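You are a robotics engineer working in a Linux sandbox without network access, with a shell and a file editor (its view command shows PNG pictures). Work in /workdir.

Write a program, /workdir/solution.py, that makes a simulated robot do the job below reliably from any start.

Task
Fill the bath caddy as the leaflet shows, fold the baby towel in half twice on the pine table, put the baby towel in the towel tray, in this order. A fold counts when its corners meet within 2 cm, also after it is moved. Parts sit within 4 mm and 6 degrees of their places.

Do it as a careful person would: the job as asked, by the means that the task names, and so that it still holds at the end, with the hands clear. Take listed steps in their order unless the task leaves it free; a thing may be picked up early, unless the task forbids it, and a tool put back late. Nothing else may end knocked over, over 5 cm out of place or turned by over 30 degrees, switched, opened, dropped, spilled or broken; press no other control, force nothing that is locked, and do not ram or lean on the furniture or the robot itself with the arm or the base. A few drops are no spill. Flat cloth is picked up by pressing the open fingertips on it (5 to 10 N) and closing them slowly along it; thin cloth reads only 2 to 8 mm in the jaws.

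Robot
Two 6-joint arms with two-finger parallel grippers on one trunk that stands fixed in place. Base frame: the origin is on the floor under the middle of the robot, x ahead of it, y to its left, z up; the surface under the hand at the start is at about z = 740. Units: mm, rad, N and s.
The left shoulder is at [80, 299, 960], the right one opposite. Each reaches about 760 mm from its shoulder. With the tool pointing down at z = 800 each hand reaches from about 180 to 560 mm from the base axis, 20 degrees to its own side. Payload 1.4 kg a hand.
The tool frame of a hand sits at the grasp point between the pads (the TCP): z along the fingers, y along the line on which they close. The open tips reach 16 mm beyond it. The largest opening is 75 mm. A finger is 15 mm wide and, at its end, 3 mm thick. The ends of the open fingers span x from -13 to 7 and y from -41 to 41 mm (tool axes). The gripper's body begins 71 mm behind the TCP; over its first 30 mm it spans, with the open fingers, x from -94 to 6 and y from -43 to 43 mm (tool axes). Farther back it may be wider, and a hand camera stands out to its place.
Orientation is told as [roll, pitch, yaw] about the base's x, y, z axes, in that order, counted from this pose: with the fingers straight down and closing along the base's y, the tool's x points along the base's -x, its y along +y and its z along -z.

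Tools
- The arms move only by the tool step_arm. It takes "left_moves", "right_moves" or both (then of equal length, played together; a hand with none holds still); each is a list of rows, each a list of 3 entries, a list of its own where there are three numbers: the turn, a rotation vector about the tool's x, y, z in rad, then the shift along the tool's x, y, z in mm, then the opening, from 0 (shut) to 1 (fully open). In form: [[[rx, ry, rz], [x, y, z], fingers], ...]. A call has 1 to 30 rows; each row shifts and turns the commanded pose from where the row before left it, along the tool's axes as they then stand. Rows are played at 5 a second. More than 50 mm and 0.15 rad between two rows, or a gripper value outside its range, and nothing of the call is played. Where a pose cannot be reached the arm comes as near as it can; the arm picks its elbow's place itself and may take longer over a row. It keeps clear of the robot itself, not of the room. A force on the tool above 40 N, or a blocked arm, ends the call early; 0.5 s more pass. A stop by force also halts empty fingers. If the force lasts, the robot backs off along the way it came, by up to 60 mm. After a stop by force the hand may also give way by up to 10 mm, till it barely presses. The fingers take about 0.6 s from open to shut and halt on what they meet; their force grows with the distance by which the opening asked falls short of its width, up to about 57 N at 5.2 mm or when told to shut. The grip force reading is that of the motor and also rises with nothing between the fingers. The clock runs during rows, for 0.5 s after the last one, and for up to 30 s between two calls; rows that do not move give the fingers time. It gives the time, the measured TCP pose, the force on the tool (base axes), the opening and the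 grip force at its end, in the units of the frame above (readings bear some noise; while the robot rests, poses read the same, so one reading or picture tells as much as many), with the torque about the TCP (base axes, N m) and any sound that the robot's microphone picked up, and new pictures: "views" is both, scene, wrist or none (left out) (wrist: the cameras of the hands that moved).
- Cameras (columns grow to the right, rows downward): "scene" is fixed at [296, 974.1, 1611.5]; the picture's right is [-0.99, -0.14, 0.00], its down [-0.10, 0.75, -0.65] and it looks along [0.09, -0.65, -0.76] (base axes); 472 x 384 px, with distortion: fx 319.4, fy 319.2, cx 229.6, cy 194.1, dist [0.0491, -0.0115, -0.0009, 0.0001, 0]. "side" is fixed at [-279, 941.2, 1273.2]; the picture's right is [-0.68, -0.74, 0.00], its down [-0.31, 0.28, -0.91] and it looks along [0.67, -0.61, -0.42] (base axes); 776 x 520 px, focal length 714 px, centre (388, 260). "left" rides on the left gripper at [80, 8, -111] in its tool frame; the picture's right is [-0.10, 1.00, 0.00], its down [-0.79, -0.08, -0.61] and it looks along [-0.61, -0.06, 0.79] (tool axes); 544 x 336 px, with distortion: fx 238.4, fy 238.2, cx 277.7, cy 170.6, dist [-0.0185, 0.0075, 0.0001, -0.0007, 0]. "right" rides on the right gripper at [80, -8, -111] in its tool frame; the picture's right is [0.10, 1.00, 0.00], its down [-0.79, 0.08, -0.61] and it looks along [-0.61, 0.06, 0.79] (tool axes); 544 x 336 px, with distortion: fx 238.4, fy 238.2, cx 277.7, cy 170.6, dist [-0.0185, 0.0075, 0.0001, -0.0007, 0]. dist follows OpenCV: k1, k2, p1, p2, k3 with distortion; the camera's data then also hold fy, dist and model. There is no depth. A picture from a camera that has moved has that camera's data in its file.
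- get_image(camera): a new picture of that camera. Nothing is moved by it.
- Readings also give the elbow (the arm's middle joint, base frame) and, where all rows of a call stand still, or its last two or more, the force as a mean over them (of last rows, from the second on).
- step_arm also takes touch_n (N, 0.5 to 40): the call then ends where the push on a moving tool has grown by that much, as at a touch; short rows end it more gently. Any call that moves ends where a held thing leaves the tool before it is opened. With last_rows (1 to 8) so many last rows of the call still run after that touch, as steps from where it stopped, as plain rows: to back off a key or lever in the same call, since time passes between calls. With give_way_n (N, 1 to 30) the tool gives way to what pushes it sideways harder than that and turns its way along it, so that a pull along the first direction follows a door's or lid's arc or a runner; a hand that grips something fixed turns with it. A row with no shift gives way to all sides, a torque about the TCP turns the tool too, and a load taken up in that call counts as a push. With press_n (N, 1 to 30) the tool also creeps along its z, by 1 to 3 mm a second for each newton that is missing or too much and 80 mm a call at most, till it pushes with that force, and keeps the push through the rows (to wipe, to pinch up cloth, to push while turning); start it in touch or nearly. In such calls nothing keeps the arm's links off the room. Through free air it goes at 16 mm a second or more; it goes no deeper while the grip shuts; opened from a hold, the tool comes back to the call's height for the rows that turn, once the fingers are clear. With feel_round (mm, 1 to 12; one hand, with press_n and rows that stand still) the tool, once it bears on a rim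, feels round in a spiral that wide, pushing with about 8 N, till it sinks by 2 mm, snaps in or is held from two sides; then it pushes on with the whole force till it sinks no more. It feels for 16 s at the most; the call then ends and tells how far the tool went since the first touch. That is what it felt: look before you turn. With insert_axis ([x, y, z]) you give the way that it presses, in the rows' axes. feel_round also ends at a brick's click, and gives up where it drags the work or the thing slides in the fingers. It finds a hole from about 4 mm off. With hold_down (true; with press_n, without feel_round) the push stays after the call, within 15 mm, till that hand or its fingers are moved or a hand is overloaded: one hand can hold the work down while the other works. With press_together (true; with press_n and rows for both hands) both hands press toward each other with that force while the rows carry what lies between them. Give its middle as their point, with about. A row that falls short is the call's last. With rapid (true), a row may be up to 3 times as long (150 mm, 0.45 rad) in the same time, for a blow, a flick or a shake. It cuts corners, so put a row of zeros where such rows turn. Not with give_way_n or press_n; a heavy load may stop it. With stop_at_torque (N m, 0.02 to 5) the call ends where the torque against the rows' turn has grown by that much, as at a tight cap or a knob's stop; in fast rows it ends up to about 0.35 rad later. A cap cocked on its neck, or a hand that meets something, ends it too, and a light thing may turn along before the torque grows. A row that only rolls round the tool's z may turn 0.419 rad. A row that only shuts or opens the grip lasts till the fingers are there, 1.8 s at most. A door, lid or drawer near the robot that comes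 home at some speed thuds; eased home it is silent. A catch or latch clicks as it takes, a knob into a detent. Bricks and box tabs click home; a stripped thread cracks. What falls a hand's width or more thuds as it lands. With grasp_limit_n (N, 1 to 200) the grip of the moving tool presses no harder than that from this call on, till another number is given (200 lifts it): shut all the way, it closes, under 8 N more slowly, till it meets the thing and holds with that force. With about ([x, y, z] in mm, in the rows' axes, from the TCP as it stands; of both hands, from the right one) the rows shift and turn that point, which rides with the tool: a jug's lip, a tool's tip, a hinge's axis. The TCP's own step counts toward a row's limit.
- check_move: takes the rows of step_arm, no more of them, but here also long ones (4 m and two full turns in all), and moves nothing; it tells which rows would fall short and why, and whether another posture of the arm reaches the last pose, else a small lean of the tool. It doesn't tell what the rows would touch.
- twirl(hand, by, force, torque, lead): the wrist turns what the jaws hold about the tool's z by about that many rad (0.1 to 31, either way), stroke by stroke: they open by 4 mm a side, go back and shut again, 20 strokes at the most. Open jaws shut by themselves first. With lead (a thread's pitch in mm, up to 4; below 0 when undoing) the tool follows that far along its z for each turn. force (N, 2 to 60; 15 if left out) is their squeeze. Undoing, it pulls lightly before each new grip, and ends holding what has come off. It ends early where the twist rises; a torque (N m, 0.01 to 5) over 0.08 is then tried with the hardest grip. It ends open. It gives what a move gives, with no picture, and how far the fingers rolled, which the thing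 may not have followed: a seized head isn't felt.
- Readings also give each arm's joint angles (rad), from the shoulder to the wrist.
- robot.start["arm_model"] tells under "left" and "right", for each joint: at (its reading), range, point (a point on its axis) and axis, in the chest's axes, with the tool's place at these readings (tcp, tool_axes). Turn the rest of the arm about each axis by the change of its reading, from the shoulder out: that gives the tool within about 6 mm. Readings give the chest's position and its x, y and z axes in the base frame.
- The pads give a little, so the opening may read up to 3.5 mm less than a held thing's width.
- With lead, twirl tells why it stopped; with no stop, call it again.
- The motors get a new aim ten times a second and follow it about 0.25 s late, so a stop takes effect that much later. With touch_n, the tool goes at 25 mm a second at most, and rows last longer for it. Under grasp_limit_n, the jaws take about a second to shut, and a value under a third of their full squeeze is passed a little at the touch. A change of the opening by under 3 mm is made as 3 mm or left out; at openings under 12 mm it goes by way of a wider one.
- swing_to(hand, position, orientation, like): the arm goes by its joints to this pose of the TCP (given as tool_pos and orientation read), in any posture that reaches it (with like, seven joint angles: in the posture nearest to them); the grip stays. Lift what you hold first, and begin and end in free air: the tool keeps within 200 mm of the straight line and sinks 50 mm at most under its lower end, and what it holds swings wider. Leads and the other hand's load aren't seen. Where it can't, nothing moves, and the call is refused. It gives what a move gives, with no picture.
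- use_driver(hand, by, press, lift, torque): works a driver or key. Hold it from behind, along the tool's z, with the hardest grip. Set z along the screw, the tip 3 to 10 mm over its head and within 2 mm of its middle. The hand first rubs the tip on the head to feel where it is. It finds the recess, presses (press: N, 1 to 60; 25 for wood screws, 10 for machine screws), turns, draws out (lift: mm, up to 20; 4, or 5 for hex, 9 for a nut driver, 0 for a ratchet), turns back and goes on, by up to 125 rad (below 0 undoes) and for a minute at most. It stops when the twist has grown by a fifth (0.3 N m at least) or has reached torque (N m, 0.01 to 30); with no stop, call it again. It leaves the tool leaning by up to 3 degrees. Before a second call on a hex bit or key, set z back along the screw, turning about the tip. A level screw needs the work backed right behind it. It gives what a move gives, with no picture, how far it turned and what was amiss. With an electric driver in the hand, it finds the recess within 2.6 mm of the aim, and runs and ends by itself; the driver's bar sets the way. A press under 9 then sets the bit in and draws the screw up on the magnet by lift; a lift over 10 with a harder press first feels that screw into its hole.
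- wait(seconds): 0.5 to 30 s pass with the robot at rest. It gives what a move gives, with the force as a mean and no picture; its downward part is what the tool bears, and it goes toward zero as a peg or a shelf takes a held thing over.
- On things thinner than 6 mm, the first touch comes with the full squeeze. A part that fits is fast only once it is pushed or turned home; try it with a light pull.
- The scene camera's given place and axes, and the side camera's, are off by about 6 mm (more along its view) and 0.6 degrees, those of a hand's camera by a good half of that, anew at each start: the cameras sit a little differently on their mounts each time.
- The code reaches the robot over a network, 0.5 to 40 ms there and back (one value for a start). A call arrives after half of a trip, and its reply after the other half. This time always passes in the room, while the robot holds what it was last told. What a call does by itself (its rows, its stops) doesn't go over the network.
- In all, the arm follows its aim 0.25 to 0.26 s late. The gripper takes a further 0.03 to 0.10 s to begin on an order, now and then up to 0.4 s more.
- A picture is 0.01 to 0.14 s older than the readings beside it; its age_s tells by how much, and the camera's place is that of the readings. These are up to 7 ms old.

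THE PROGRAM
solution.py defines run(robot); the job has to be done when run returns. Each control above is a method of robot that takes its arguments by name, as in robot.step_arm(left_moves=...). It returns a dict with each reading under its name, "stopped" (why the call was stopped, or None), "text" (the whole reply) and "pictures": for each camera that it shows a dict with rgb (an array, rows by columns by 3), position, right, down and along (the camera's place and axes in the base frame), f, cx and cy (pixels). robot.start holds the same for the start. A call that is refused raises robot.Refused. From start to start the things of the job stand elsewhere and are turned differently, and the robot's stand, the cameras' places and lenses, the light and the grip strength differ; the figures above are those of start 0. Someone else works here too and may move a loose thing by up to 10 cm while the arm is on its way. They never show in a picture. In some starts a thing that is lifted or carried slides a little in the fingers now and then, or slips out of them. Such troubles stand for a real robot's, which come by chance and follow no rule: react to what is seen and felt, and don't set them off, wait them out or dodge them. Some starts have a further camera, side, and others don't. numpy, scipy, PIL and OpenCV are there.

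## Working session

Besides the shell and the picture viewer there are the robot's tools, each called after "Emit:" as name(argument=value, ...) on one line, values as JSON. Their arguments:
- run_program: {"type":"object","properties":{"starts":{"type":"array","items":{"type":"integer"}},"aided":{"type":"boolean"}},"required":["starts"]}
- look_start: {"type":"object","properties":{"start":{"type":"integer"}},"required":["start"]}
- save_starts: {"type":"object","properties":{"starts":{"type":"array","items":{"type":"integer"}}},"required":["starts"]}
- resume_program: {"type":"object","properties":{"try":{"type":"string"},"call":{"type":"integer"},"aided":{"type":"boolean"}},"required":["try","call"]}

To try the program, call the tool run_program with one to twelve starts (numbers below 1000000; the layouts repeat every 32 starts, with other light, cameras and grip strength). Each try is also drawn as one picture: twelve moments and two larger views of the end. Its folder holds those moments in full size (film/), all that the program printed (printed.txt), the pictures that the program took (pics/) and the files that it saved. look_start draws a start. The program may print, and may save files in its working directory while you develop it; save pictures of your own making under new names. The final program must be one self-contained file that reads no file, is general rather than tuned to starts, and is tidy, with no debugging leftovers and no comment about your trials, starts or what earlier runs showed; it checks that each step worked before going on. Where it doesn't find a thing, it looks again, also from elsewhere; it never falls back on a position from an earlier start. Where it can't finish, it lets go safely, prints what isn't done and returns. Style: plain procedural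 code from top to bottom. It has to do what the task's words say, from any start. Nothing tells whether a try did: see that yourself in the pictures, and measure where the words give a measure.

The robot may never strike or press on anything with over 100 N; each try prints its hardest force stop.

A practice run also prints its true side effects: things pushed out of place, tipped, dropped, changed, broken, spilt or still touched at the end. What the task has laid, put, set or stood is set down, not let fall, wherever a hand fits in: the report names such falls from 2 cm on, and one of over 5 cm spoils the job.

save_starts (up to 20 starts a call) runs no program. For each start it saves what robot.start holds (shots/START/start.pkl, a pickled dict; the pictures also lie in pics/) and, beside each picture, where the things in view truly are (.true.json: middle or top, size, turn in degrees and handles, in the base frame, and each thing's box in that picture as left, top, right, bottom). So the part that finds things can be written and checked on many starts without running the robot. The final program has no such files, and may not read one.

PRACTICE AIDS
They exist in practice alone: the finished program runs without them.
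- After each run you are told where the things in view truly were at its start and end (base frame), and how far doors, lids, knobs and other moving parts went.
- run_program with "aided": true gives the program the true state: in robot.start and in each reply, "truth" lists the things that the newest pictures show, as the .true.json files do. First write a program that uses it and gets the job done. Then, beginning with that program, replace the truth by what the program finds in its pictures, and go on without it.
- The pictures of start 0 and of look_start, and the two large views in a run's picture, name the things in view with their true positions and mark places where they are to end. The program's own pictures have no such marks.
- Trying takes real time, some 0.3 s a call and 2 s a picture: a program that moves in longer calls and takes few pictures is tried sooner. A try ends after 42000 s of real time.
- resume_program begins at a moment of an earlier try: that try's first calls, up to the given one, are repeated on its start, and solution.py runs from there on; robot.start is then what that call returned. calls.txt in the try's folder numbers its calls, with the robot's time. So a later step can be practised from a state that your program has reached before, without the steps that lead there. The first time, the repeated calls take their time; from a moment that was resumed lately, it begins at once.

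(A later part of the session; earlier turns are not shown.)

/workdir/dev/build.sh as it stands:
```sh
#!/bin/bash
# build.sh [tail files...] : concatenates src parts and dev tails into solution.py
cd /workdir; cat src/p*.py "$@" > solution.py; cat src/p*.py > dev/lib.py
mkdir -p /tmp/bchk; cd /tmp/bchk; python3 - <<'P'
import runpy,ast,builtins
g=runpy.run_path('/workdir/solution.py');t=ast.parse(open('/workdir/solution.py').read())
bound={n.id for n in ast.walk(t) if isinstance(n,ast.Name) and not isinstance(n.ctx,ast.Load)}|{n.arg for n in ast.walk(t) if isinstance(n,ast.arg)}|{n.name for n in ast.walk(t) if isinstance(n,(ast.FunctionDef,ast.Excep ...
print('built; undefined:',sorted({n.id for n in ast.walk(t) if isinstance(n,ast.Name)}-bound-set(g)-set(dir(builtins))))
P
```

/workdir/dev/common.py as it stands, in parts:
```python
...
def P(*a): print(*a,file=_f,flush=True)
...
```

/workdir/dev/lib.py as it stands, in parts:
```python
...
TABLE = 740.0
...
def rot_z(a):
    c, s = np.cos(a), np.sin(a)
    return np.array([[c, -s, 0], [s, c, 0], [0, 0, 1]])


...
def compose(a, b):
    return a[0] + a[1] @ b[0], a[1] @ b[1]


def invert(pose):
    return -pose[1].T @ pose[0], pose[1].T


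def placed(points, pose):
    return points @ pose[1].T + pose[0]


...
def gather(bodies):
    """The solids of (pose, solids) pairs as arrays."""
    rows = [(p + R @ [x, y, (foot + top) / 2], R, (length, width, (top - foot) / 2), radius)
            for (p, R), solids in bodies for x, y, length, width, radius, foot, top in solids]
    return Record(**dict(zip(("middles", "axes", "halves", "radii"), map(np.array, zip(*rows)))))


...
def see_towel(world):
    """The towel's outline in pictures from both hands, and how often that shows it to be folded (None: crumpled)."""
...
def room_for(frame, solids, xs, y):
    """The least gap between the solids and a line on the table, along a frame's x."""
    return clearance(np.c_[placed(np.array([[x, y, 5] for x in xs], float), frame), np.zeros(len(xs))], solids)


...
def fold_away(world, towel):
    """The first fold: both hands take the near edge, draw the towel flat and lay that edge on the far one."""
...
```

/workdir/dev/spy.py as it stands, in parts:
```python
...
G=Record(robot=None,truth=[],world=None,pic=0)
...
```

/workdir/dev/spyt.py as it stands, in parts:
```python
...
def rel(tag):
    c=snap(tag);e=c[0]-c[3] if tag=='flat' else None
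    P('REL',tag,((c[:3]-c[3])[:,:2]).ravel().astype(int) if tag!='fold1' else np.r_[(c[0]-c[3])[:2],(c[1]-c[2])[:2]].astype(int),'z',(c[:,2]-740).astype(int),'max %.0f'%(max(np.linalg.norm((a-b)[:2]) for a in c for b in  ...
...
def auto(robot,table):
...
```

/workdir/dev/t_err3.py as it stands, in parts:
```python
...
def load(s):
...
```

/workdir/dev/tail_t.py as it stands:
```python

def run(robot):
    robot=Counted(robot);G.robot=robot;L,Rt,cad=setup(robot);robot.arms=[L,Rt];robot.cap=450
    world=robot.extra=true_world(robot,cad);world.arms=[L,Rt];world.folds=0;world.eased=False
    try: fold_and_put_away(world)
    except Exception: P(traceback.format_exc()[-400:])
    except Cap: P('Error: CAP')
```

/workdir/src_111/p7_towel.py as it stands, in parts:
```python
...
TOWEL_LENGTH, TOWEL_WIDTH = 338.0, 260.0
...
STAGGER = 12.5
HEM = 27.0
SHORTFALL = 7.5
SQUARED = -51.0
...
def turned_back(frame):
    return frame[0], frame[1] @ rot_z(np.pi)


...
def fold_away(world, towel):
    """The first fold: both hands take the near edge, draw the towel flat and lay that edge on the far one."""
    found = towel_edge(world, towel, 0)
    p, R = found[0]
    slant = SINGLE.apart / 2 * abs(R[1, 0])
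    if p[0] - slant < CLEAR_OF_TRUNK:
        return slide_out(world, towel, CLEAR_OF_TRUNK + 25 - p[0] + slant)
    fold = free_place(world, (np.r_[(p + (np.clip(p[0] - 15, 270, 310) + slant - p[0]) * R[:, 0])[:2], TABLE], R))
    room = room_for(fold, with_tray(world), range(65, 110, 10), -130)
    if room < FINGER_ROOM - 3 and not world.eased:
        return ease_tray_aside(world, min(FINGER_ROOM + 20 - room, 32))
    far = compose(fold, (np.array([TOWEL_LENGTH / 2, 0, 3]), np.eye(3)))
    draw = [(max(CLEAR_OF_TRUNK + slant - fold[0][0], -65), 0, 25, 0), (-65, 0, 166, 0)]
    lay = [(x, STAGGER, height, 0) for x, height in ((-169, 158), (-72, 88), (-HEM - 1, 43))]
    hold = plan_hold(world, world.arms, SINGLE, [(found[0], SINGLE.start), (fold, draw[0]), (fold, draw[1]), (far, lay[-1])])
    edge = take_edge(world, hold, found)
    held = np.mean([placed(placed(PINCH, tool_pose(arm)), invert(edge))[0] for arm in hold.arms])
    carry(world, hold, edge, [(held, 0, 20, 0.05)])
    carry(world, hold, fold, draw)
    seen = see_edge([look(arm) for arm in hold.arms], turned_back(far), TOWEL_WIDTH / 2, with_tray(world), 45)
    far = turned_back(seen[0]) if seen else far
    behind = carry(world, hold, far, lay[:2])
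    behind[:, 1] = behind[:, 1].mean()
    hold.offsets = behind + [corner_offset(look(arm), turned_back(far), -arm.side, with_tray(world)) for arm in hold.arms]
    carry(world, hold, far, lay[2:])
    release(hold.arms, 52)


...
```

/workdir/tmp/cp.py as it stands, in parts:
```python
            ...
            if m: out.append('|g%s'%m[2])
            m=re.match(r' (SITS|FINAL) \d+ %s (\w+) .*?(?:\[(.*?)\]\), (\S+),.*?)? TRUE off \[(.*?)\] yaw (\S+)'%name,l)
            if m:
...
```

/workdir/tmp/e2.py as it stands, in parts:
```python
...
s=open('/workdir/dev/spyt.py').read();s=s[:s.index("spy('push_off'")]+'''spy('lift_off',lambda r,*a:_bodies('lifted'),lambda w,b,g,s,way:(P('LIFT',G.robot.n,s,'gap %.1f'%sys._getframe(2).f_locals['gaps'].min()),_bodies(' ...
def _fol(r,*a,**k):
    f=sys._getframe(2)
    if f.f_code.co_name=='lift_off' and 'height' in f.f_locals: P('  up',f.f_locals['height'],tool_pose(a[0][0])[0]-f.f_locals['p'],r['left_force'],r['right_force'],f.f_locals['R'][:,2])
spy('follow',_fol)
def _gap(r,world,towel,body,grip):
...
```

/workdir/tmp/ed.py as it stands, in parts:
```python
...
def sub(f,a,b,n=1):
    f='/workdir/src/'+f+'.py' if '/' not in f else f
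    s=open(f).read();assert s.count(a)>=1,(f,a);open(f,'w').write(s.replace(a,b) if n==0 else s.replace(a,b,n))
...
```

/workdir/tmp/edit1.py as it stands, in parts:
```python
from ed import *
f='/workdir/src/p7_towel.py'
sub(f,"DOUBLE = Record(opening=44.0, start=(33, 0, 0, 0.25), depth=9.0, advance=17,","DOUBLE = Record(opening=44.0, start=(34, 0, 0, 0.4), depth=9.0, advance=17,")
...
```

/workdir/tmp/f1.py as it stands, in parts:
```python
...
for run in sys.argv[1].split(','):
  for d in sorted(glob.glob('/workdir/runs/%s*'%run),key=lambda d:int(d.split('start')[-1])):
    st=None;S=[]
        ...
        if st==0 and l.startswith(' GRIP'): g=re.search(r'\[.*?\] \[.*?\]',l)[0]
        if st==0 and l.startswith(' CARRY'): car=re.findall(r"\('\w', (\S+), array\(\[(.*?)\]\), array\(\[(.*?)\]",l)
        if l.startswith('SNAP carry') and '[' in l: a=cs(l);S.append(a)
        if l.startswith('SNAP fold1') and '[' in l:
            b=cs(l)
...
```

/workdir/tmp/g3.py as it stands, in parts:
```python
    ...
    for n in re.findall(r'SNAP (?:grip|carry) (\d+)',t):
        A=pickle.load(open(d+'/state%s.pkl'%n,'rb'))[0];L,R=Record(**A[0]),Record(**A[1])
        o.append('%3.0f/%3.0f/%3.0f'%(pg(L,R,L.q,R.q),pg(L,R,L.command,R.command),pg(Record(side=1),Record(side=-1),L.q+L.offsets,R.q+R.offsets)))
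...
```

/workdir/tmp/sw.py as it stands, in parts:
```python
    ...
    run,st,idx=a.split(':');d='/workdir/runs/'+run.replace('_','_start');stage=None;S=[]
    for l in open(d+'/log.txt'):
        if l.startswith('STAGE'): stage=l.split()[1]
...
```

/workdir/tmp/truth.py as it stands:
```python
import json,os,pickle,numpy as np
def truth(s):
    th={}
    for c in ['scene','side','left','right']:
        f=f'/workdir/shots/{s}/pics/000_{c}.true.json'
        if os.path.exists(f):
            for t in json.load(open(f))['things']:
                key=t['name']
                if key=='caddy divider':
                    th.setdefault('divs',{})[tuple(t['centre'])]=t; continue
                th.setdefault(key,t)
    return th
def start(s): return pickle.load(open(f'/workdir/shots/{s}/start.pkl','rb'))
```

```bash
cd /workdir/tmp && cat > f2.py <<'E'
# fold 1: gap of the left side to solids vs landing residual
from data import *
import re
def cs(l): return np.array(l[l.index('[')+1:l.index(']')].split(),float).reshape(4,3)
rows=[]
for run in sys.argv[1].split(','):
  for d in sorted(glob.glob('/workdir/runs/%s*'%run),key=lambda d:int(d.split('start')[-1])):
    S=[]
    for l in open(d+'/log.txt'):
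        if l.startswith('SNAP carry') and '[' in l: S.append(cs(l))
        if l.startswith(' lane'): lane=l.split('[')[-1].strip()
        if l.startswith('SNAP fold1') and '[' in l:
            b=cs(l)
            if np.linalg.norm(b[0]-b[3])>100 or len(S)<3: continue
            w=pickle.load(open(d+'/state%s.pkl'%l.split()[2],'rb'))[1]
            e=b[3]-b[2];R=rot_z(np.arctan2(e[1],e[0])-np.pi/2);F=(np.r_[b[3,:2],TABLE],R)
            st=gather(list(w.stands.values()))
            g=[room_for(F,st,range(a,a+41,10),0) for a in(-230,-180,-130,-80)]
            m=np.mean([((S[-2][i]-S[-2][3-i])@R)[[0,2]].sum() for i in(0,1)]);post=np.mean([((b[i]-b[3-i])@R)[0] for i in(0,1)])
            dr=[((S[-3][i]-S[-3][3-i])@R) for i in(0,1)]
            rows.append((post-m,'%s %3s res %3d post %3d'%(d.split('/')[-1][:3],d.split('start')[-1],post-m,post),np.round(g).astype(int),'turn %d lat %d'%(dr[0][0]-dr[1][0],(dr[0][1]+dr[1][1])/2),lane))
for r in sorted(rows,key=lambda r:-r[0])[:22]: print(*r[1:])
E
python3 f2.py 093,104,107,116
```

```text
093  23 res  -5 post  16 [44 39 35 39] turn 19 lat -5 -0. -24.]
093   8 res  -7 post   7 [88 44 30 35] turn 4 lat 4 0. 18.]
104  23 res -10 post   5 [62 61 60 65] turn -4 lat -1 0. -24.]
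093  14 res -13 post   4 [43 28 24 47] turn 1 lat 0 0. 6.]
104  19 res -13 post   3 [59 44 29 29] turn 0 lat 2 0. -12.]
107  25 res -13 post   9 [16 17 20 35] turn 16 lat -4 10. -15.]
116  89 res -14 post  11 [ 8  9 11 33] turn 19 lat -10 10. -12.]
116  66 res -14 post   3 [58 47 38 43] turn -6 lat 3 0. -3.]
104  14 res -15 post   2 [58 42 37 53] turn 1 lat 7 0. 6.]
093   6 res -15 post   3 [53 29 21 43] turn 3 lat -6 -0. -18.]
107  19 res -15 post   2 [65 49 33 33] turn -2 lat 4 0. -15.]
116  76 res -16 post  -1 [ 52  51  71 112] turn -1 lat 6 0. 12.]
116  80 res -16 post   1 [38 30 26 43] turn 4 lat 8 0. -6.]
093   9 res -16 post   1 [41 35 29 28] turn 2 lat 4 0. 0.]
107  16 res -17 post   5 [40 31 29 53] turn 5 lat 9 10. -3.]
116  95 res -17 post  -3 [100  89  78  74] turn 0 lat 13 0. 0.]
116  73 res -18 post   1 [45 40 35 34] turn 0 lat 4 0. 0.]
104  31 res -18 post   0 [94 84 73 69] turn 1 lat 2 0. 0.]
093  13 res -18 post   1 [43 29 34 44] turn 0 lat 2 0. -15.]
107  14 res -18 post   0 [60 43 37 52] turn 7 lat 12 0. 0.]
093  15 res -18 post   1 [12 33 55 91] turn 4 lat 5 20. 12.]
104  17 res -19 post   0 [42 43 47 52] turn 2 lat 3 0. 0.]
```

```bash
cd /workdir && cat > dev/tail_x.py <<'E'

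def run(robot):
    robot,L,Rt=auto(robot,[('116_start89',119)]);world=robot.extra;world.folds=0
    global carry
    c0=carry;G.prev=None
    def carry(world,hold,frame,knots):
        if len(knots)==2 and knots[1][2]==166:
            a,b=np.array(knots,float)
            for t in (0,.25,.5,.75,1): r=c0(world,hold,frame,[tuple(a+(b-a)*t)])
            return r
        if len(knots)==2:
            a,b=np.array(knots,float)
            for t in (0,.5,1): r=c0(world,hold,frame,[tuple(a+(b-a)*t)])
            return r
        return c0(world,hold,frame,knots)
    try: fold_away(world,see_towel(world))
    except Exception: P(traceback.format_exc()[-400:])
E
dev/build.sh dev/common.py dev/spy.py dev/spyt.py dev/tail_x.py; sed -n 117,121p runs/116_start89/calls.txt | cut -c1-120
```

```text
built; undefined: ['RESUME']
117 188.4 s wait
118 188.4 s get_image
119 188.4 s get_image
120 191.6 s step_arm
121 192.7 s step_arm
```

Emit:
resume_program(try="116_start89", call=119, aided=true)

```text
start 89: the program ran to its end; ended at 256 s after 62 calls; force stops 0; side effects: none; picture: runs/117_start89/film.png
truly, at the start (base frame, mm): bath caddy middle [460.0, 357.0, 760.0], turned -90.0 degrees; bath foam bottle middle [581.0, 558.0, 802.0], turned -120.0 degrees; shampoo bottle middle [576.0, 716.0, 799.0], turned 52.0 degrees; body milk bottle middle [488.0, 585.0, 794.0], turned -94.0 degrees; massage oil bottle middle [309.0, 473.0, 789.0], turned -41.0 degrees; caddy divider middle [315.0, 609.0, 769.0], turned -94.0 degrees; caddy divider middle [312.0, 557.0, 769.0], turned -94.0 degrees; baby soap middle [601.0, 391.0, 752.0], turned 79.0 degrees; cream jar middle [418.0, 559.0, 763.0], turned 146.0 degrees; little duck middle [319.0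, 399.0, 764.0], turned 127.0 degrees; baby hairbrush middle [263.0, 208.0, 805.0], turned -88.0 degrees; bath thermometer middle [325.0, 213.0, 797.0], turned -88.0 degrees; baby towel middle [391.0, 52.0, 745.0], its own corners [[223.0, 182.0, 743.0], [222.0, -77.0, 743.0], [558.0, -57.0, 743.0], [562.0, 170.0, 743.0]], 96% lying open; pine table top [595.0, 200.0, 740.0], turned -90.0 degrees; towel tray top [354.0, -211.0, 744.0], turned -96.0 degrees; slotted block middle [314.0, 583.0, 750.0], turned -94.0 degrees
truly, at the end (base frame, mm): bath caddy middle [460.0, 357.0, 760.0], turned -90.0 degrees; bath foam bottle middle [581.0, 558.0, 802.0], turned -120.0 degrees; shampoo bottle middle [576.0, 716.0, 799.0], turned 52.0 degrees; body milk bottle middle [488.0, 585.0, 794.0], turned -94.0 degrees; massage oil bottle middle [309.0, 473.0, 789.0], turned -41.0 degrees; caddy divider middle [315.0, 609.0, 769.0], turned -94.0 degrees; caddy divider middle [312.0, 557.0, 769.0], turned -94.0 degrees; baby soap middle [601.0, 391.0, 752.0], turned 79.0 degrees; cream jar middle [418.0, 559.0, 763.0], turned 146.0 degrees; little duck middle [319.0, 399.0, 764.0], turned 127.0 degrees; baby hairbrush middle [263.0, 208.0, 805.0], turned -88.0 degrees; bath thermometer middle [325.0, 213.0, 797.0], turned -88.0 degrees; baby towel middle [382.0, 55.0, 746.0], its own corners [[455.0, 193.0, 750.0], [472.0, -59.0, 744.0], [455.0, -82.0, 743.0], [458.0, 177.0, 743.0]], 53% lying open; pine table top [595.0, 200.0, 740.0], turned -90.0 degrees; towel tray top [352.0, -236.0, 744.0], turned -97.0 degrees; brush block middle [294.0, 212.0, 756.0], turned -88.0 degrees
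```

```bash
cd /workdir && grep -v CORNER runs/117_start89/log.txt | cut -c1-200
```

```text
resumed 0.3 ('116_start89', 119)
 BOX 136 [417.4  40.6] -3.4 [338.7 264.4] 0
STAGE 0 136
 EDGE 136 [252.9  47.3] yaw -2.5 half 126.6 moved [ 3.7 -3.1] true [(0, -1, 133), (1, -3, -123)]
 lane [284.6  33.9] [ 10. -12.]
 EDGE 145 [253.7  50.7] yaw -2.9 half 127.8 moved [0.7 3.5] true [(0, -2, 129), (1, -2, -126)]
 GRIP 148 [2.5, 1.4] [0.0, 0.4] l s0.10  c0.8 [('l', array([-3.1,  1.1, -0.9]), array([10. , -0.5])), ('r', array([-0.8, -1.3,  2.9]), array([11.2, 38.4]))]
SNAP grip 149 [271 172 750 260 -59 755 564 -98 743 581 161 743] 755.0 0.96
 CARRY 150 [('l', 2.5, array([ 4.1, -4.9,  1. ]), array([ 5. , -0.3])), ('r', 1.4, array([2.6, 5.1, 0.3]), array([ 6.6, 38.7]))]
SNAP carry 151 [276 174 764 261 -69 766 564 -98 743 581 161 743] 768.0 0.93
 CARRY 152 [('l', 2.5, array([ 7.5, -4.5,  0.4]), array([0., 0.])), ('r', 1.4, array([ 4.8,  4.4, -0.1]), array([ 1.7, 38.9]))]
SNAP carry 153 [250 160 768 235 -84 771 558 -88 743 553 172 743] 775.0 0.96
 CARRY 154 [('l', 2.5, array([ 7. , -5.5,  0.7]), array([0., 0.])), ('r', 1.4, array([4.1, 4.1, 1.9]), array([ 1.7, 38.9]))]
SNAP carry 155 [245 160 804 231 -84 807 543 -87 743 539 172 743] 810.0 0.94
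 CARRY 156 [('l', 2.5, array([ 5.6, -5.5,  1.1]), array([0., 0.])), ('r', 1.4, array([4. , 3.7, 2.5]), array([ 1.7, 38.9]))]
SNAP carry 157 [240 160 840 227 -85 843 520 -85 743 516 174 743] 846.0 0.86
 CARRY 158 [('l', 2.5, array([ 5.6, -5.5,  0.9]), array([0., 0.])), ('r', 1.4, array([4.9, 3.7, 2.3]), array([ 1.7, 38.9]))]
SNAP carry 159 [236 160 875 224 -85 877 492 -84 743 488 176 743] 881.0 0.78
 CARRY 160 [('l', 2.5, array([ 6.4, -4.6, -0.6]), array([0., 0.])), ('r', 1.4, array([5.5, 3.7, 2.2]), array([ 1.7, 38.9]))]
SNAP carry 161 [232 161 909 220 -85 913 460 -81 743 456 178 743] 916.0 0.72
 EDGE 165 [459.7  47.3] yaw 1.1 half 126.7 moved [ -5.3 -21.1] true [(2, 2, 128), (3, 1, -131)]
 CARRY 166 [('l', 2.5, array([ 4.1, -5. , -1. ]), array([0., 0.])), ('r', 1.4, array([2.5, 5. , 1.7]), array([-0.7, 38.9]))]
SNAP carry 167 [292 181 901 296 -64 904 455 -82 743 457 177 743] 907.0 0.56
 CARRY 168 [('l', 2.5, array([ 1.6, -4.7, -0.5]), array([0., 0.])), ('r', 1.4, array([1.1, 4.5, 0.8]), array([-0.7, 38.9]))]
SNAP carry 169 [338 182 866 343 -63 869 455 -82 743 457 177 743] 872.0 0.52
 CARRY 170 [('l', 2.5, array([ 4.4, -5.2,  1.3]), array([0., 0.])), ('r', 1.4, array([1.7, 4.3, 0.7]), array([-0.7, 38.9]))]
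SNAP carry 171 [389 183 833 392 -61 833 455 -82 743 457 177 743] 838.0 0.51
 CARRY 176 [('l', 2.5, array([ 2.5, -3.2,  0.8]), array([0., 0.])), ('r', 1.4, array([0.4, 3.3, 2. ]), array([-0.7, 38.9]))]
SNAP carry 177 [427 183 787 430 -62 789 455 -82 743 458 177 743] 794.0 0.51
 pre 177
SNAP fold1 181 [455 193 750 472 -59 744 455 -82 743 458 177 743] 761.0 0.53
REL fold1 [-3 16 17 23] z [10  4  3  3] max 29
```

```bash
cd /workdir/tmp && cat > f3.py <<'E'
# fold 1: regress landing on what the draw shows
from data import *
import re
def cs(l): return np.array(l[l.index('[')+1:l.index(']')].split(),float).reshape(4,3)
def vec(s): return np.array(s.replace(',',' ').split(),float)
X=[];N=[]
for run in sys.argv[1].split(','):
  for d in sorted(glob.glob('/workdir/runs/%s*'%run),key=lambda d:int(d.split('start')[-1])):
    S=[];C=[];E=[]
    for l in open(d+'/log.txt'):
        if l.startswith('SNAP carry') and '[' in l: S.append(cs(l))
        if l.startswith(' CARRY'): C.append([vec(e) for w,e in re.findall(r"\('\w', (\S+), array\(\[(.*?)\]\)",l)])
        if l.startswith(' EDGE') and 'moved' in l: E.append((float(re.search(r'yaw (\S+)',l)[1]),vec(re.search(r'moved \[(.*?)\]',l)[1])))
        if l.startswith('SNAP fold1') and '[' in l:
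            b=cs(l)
            if np.linalg.norm(b[0]-b[3])>100 or len(S)<3: continue
            e=b[3]-b[2];R=rot_z(np.arctan2(e[1],e[0])-np.pi/2);rel=lambda s:np.array([(s[i]-s[3-i])@R for i in(0,1)])
            dr,l1,l2,po=rel(S[-3]),rel(S[-2]),rel(S[-1]),rel(b);c=np.array(C[-3]);c1=np.array(C[-2])
            X.append([po[:,0].mean(),po[1,0]-po[0,0],po[0,1],po[1,1], dr[:,0].mean()+238,dr[0,0]-dr[1,0],E[-1][1][0]+c[:,0].mean()-.85*c[:,2].mean(),E[-1][0]-E[-3][0],c1[:,0].mean()+c1[:,2].mean(),l1[:,0].mean()+68,l1[:,2].mean()-88,l2[:,0].mean()+25,l1[:,1].mean(),l2[:,1].mean()]);N.append(d[-11:]);break
X=np.array(X);names='post rot Ly Ry drawtrue turntrue drawseen yawseen miss1 l1x l1z l2x l1y l2y'.split()
print('mean',X.mean(0));print('sd',X.std(0))
for t in range(4): print(names[t],dict(zip(names,np.corrcoef(X.T)[t].round(2).tolist())))
for cols in([4],[6],[6,7],[6,8],[6,7,8],[4,9,10],[4,5,9,10,11]):
    A=np.c_[X[:,cols],np.ones(len(X))];k=np.linalg.lstsq(A,X[:,0],rcond=None)[0];print([names[c] for c in cols],k,'%.1f'%(X[:,0]-A@k).std())
E
python3 f3.py 093,104,107,116
```

```text
mean [ 1.92 12.44  9.84 17.02  0.87  3.35 -5.42  1.04  3.36  0.09 -0.35 -0.5  14.52 14.9 ]
sd [3.85 5.06 3.29 4.74 3.29 5.56 3.47 1.35 1.98 2.06 1.9  1.39 2.89 2.49]
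post {'post': 1.0, 'rot': -0.09, 'Ly': -0.08, 'Ry': 0.06, 'drawtrue': 0.54, 'turntrue': 0.6, 'drawseen': 0.4, 'yawseen': 0.5, 'miss1': -0.01, 'l1x': 0.32, 'l1z': 0.05, 'l2x': 0.16, 'l1y': -0.12, 'l2y': -0.27}
rot {'post': -0.09, 'rot': 1.0, 'Ly': 0.83, 'Ry': 0.8, 'drawtrue': 0.07, 'turntrue': -0.22, 'drawseen': 0.12, 'yawseen': -0.27, 'miss1': 0.12, 'l1x': 0.03, 'l1z': -0.1, 'l2x': -0.23, 'l1y': -0.24, 'l2y': 0.15}
Ly {'post': -0.08, 'rot': 0.83, 'Ly': 1.0, 'Ry': 0.84, 'drawtrue': 0.11, 'turntrue': -0.09, 'drawseen': 0.18, 'yawseen': -0.21, 'miss1': 0.14, 'l1x': 0.04, 'l1z': 0.18, 'l2x': -0.24, 'l1y': -0.24, 'l2y': 0.21}
Ry {'post': 0.06, 'rot': 0.8, 'Ly': 0.84, 'Ry': 1.0, 'drawtrue': 0.22, 'turntrue': 0.0, 'drawseen': 0.22, 'yawseen': -0.08, 'miss1': 0.18, 'l1x': 0.15, 'l1z': -0.05, 'l2x': -0.26, 'l1y': -0.16, 'l2y': 0.29}
['drawtrue'] [0.63 1.38] 3.2
['drawseen'] [0.44 4.32] 3.5
['drawseen', 'yawseen'] [0.44 1.41 2.82] 3.0
['drawseen', 'miss1'] [ 0.56 -0.47  6.52] 3.4
['drawseen', 'yawseen', 'miss1'] [ 0.58  1.47 -0.56  5.4 ] 2.8
['drawtrue', 'l1x', 'l1z'] [0.59 0.15 0.22 1.47] 3.2
['drawtrue', 'turntrue', 'l1x', 'l1z', 'l2x'] [ 0.5   0.44 -0.35 -0.32  0.59  0.23] 2.5
```

```bash
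cd /workdir/tmp && python3 - <<'E'
import sys
sys.argv=['x','093,104,107,116']
src=open('f3.py').read().replace("l2[:,1].mean()]);N","l2[:,1].mean(),E[-1][1][0],*(c[:,0]-.85*c[:,2])]);N").split("print('mean'")[0]
exec(src)
near=np.c_[X[:,14]+2.27*X[:,7],X[:,14]-2.27*X[:,7]];m=X[:,15:17]
for nm,f in (('max',near.max(1)),('left',near[:,0]),('max+miss',(near+m).max(1)),('left+miss',(near+m)[:,0])):
    k=np.polyfit(f,X[:,0],1);print(nm,f.mean(),f.std(),k,(X[:,0]-np.polyval(k,f)).std())
f=near.max(1);o=np.argsort(-f);print([(int(a),int(b)) for a,b in zip(f[o],X[o,0])])
E
```

```text
max -6.608195121951219 4.483872391188671 [0.54 5.52] 2.975037347112744
left -7.183999999999999 4.29930974040048 [0.57 6.05] 2.951406129167799
max+miss -2.0273658536585364 5.070617356727504 [0.49 2.92] 2.940269424930988
left+miss -2.1796097560975616 5.081019039706114 [0.48 2.98] 2.958935253699359
[(7, 9), (4, 16), (4, 11), (3, 5), (-2, 0), (-3, 0), (-3, 3), (-3, 1), (-4, 1), (-4, 2), (-4, 0), (-6, 0), (-6, 0), (-6, 2), (-6, -1), (-6, 1), (-6, 0), (-7, 3), (-7, -1), (-7, -2), (-8, -1), (-8, 1), (-8, -1), (-8, 4), (-8, 0), (-8, 1), (-8, -3), (-8, 1), (-9, 1), (-9, 5), (-9, 1), (-9, 0), (-9, 0), (-9, 0), (-9, 1), (-9, 0), (-10, 0), (-10, 2), (-11, 7), (-12, 3), (-12, -1)]
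```

```bash
cd /workdir/tmp && python3 - <<'E'
from ed import *
f='/workdir/src/p7_towel.py'
sub(f,'''    lay = [(x, STAGGER, height, 0) for x, height in ((-169, 158), (-72, 88), (-HEM - 1, 43))]
''','''    lay = np.array([(x, STAGGER, height, 0) for x, height in ((-169, 158), (-70.5, 88), (-26.5, 43))])
''')
sub(f,'''    far = turned_back(seen[0]) if seen else far
''','''    if seen:
        corners = placed(np.array([[0, side * TOWEL_WIDTH / 2, 0] for side in (-1, 1)]), compose(invert(far), seen[0]))
        held_deeper = np.clip(3.5 - 1.1 * corners[:, 0].min(), 0, 13)
        lay[:, 0] -= held_deeper
        far = turned_back(seen[0])
''')
sub(f,'HEM = 27.0','HEM = 22.5')
sub(f,'SHORTFALL = 7.5','SHORTFALL = 5.5')
E
cd .. && cat tmp/ed.py | head -12; dev/build.sh dev/common.py dev/spy.py dev/spyt.py dev/tail_t.py
```

```text
import re
def sub(f,a,b,n=1):
    f='/workdir/src/'+f+'.py' if '/' not in f else f
    s=open(f).read();assert s.count(a)>=1,(f,a);open(f,'w').write(s.replace(a,b) if n==0 else s.replace(a,b,n))
def subdef(f,name,new):
    f='/workdir/src/'+f+'.py' if '/' not in f else f
    s=open(f).read();a=s.index('def %s('%name);m=re.search(r'\n\n\n',s[a:]);b=a+m.start() if m else len(s.rstrip('\n'))
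    open(f,'w').write(s[:a]+new.strip('\n')+s[b:] if new.strip() else s[:a]+s[b:].lstrip('\n'))
built; undefined: ['RESUME']
```

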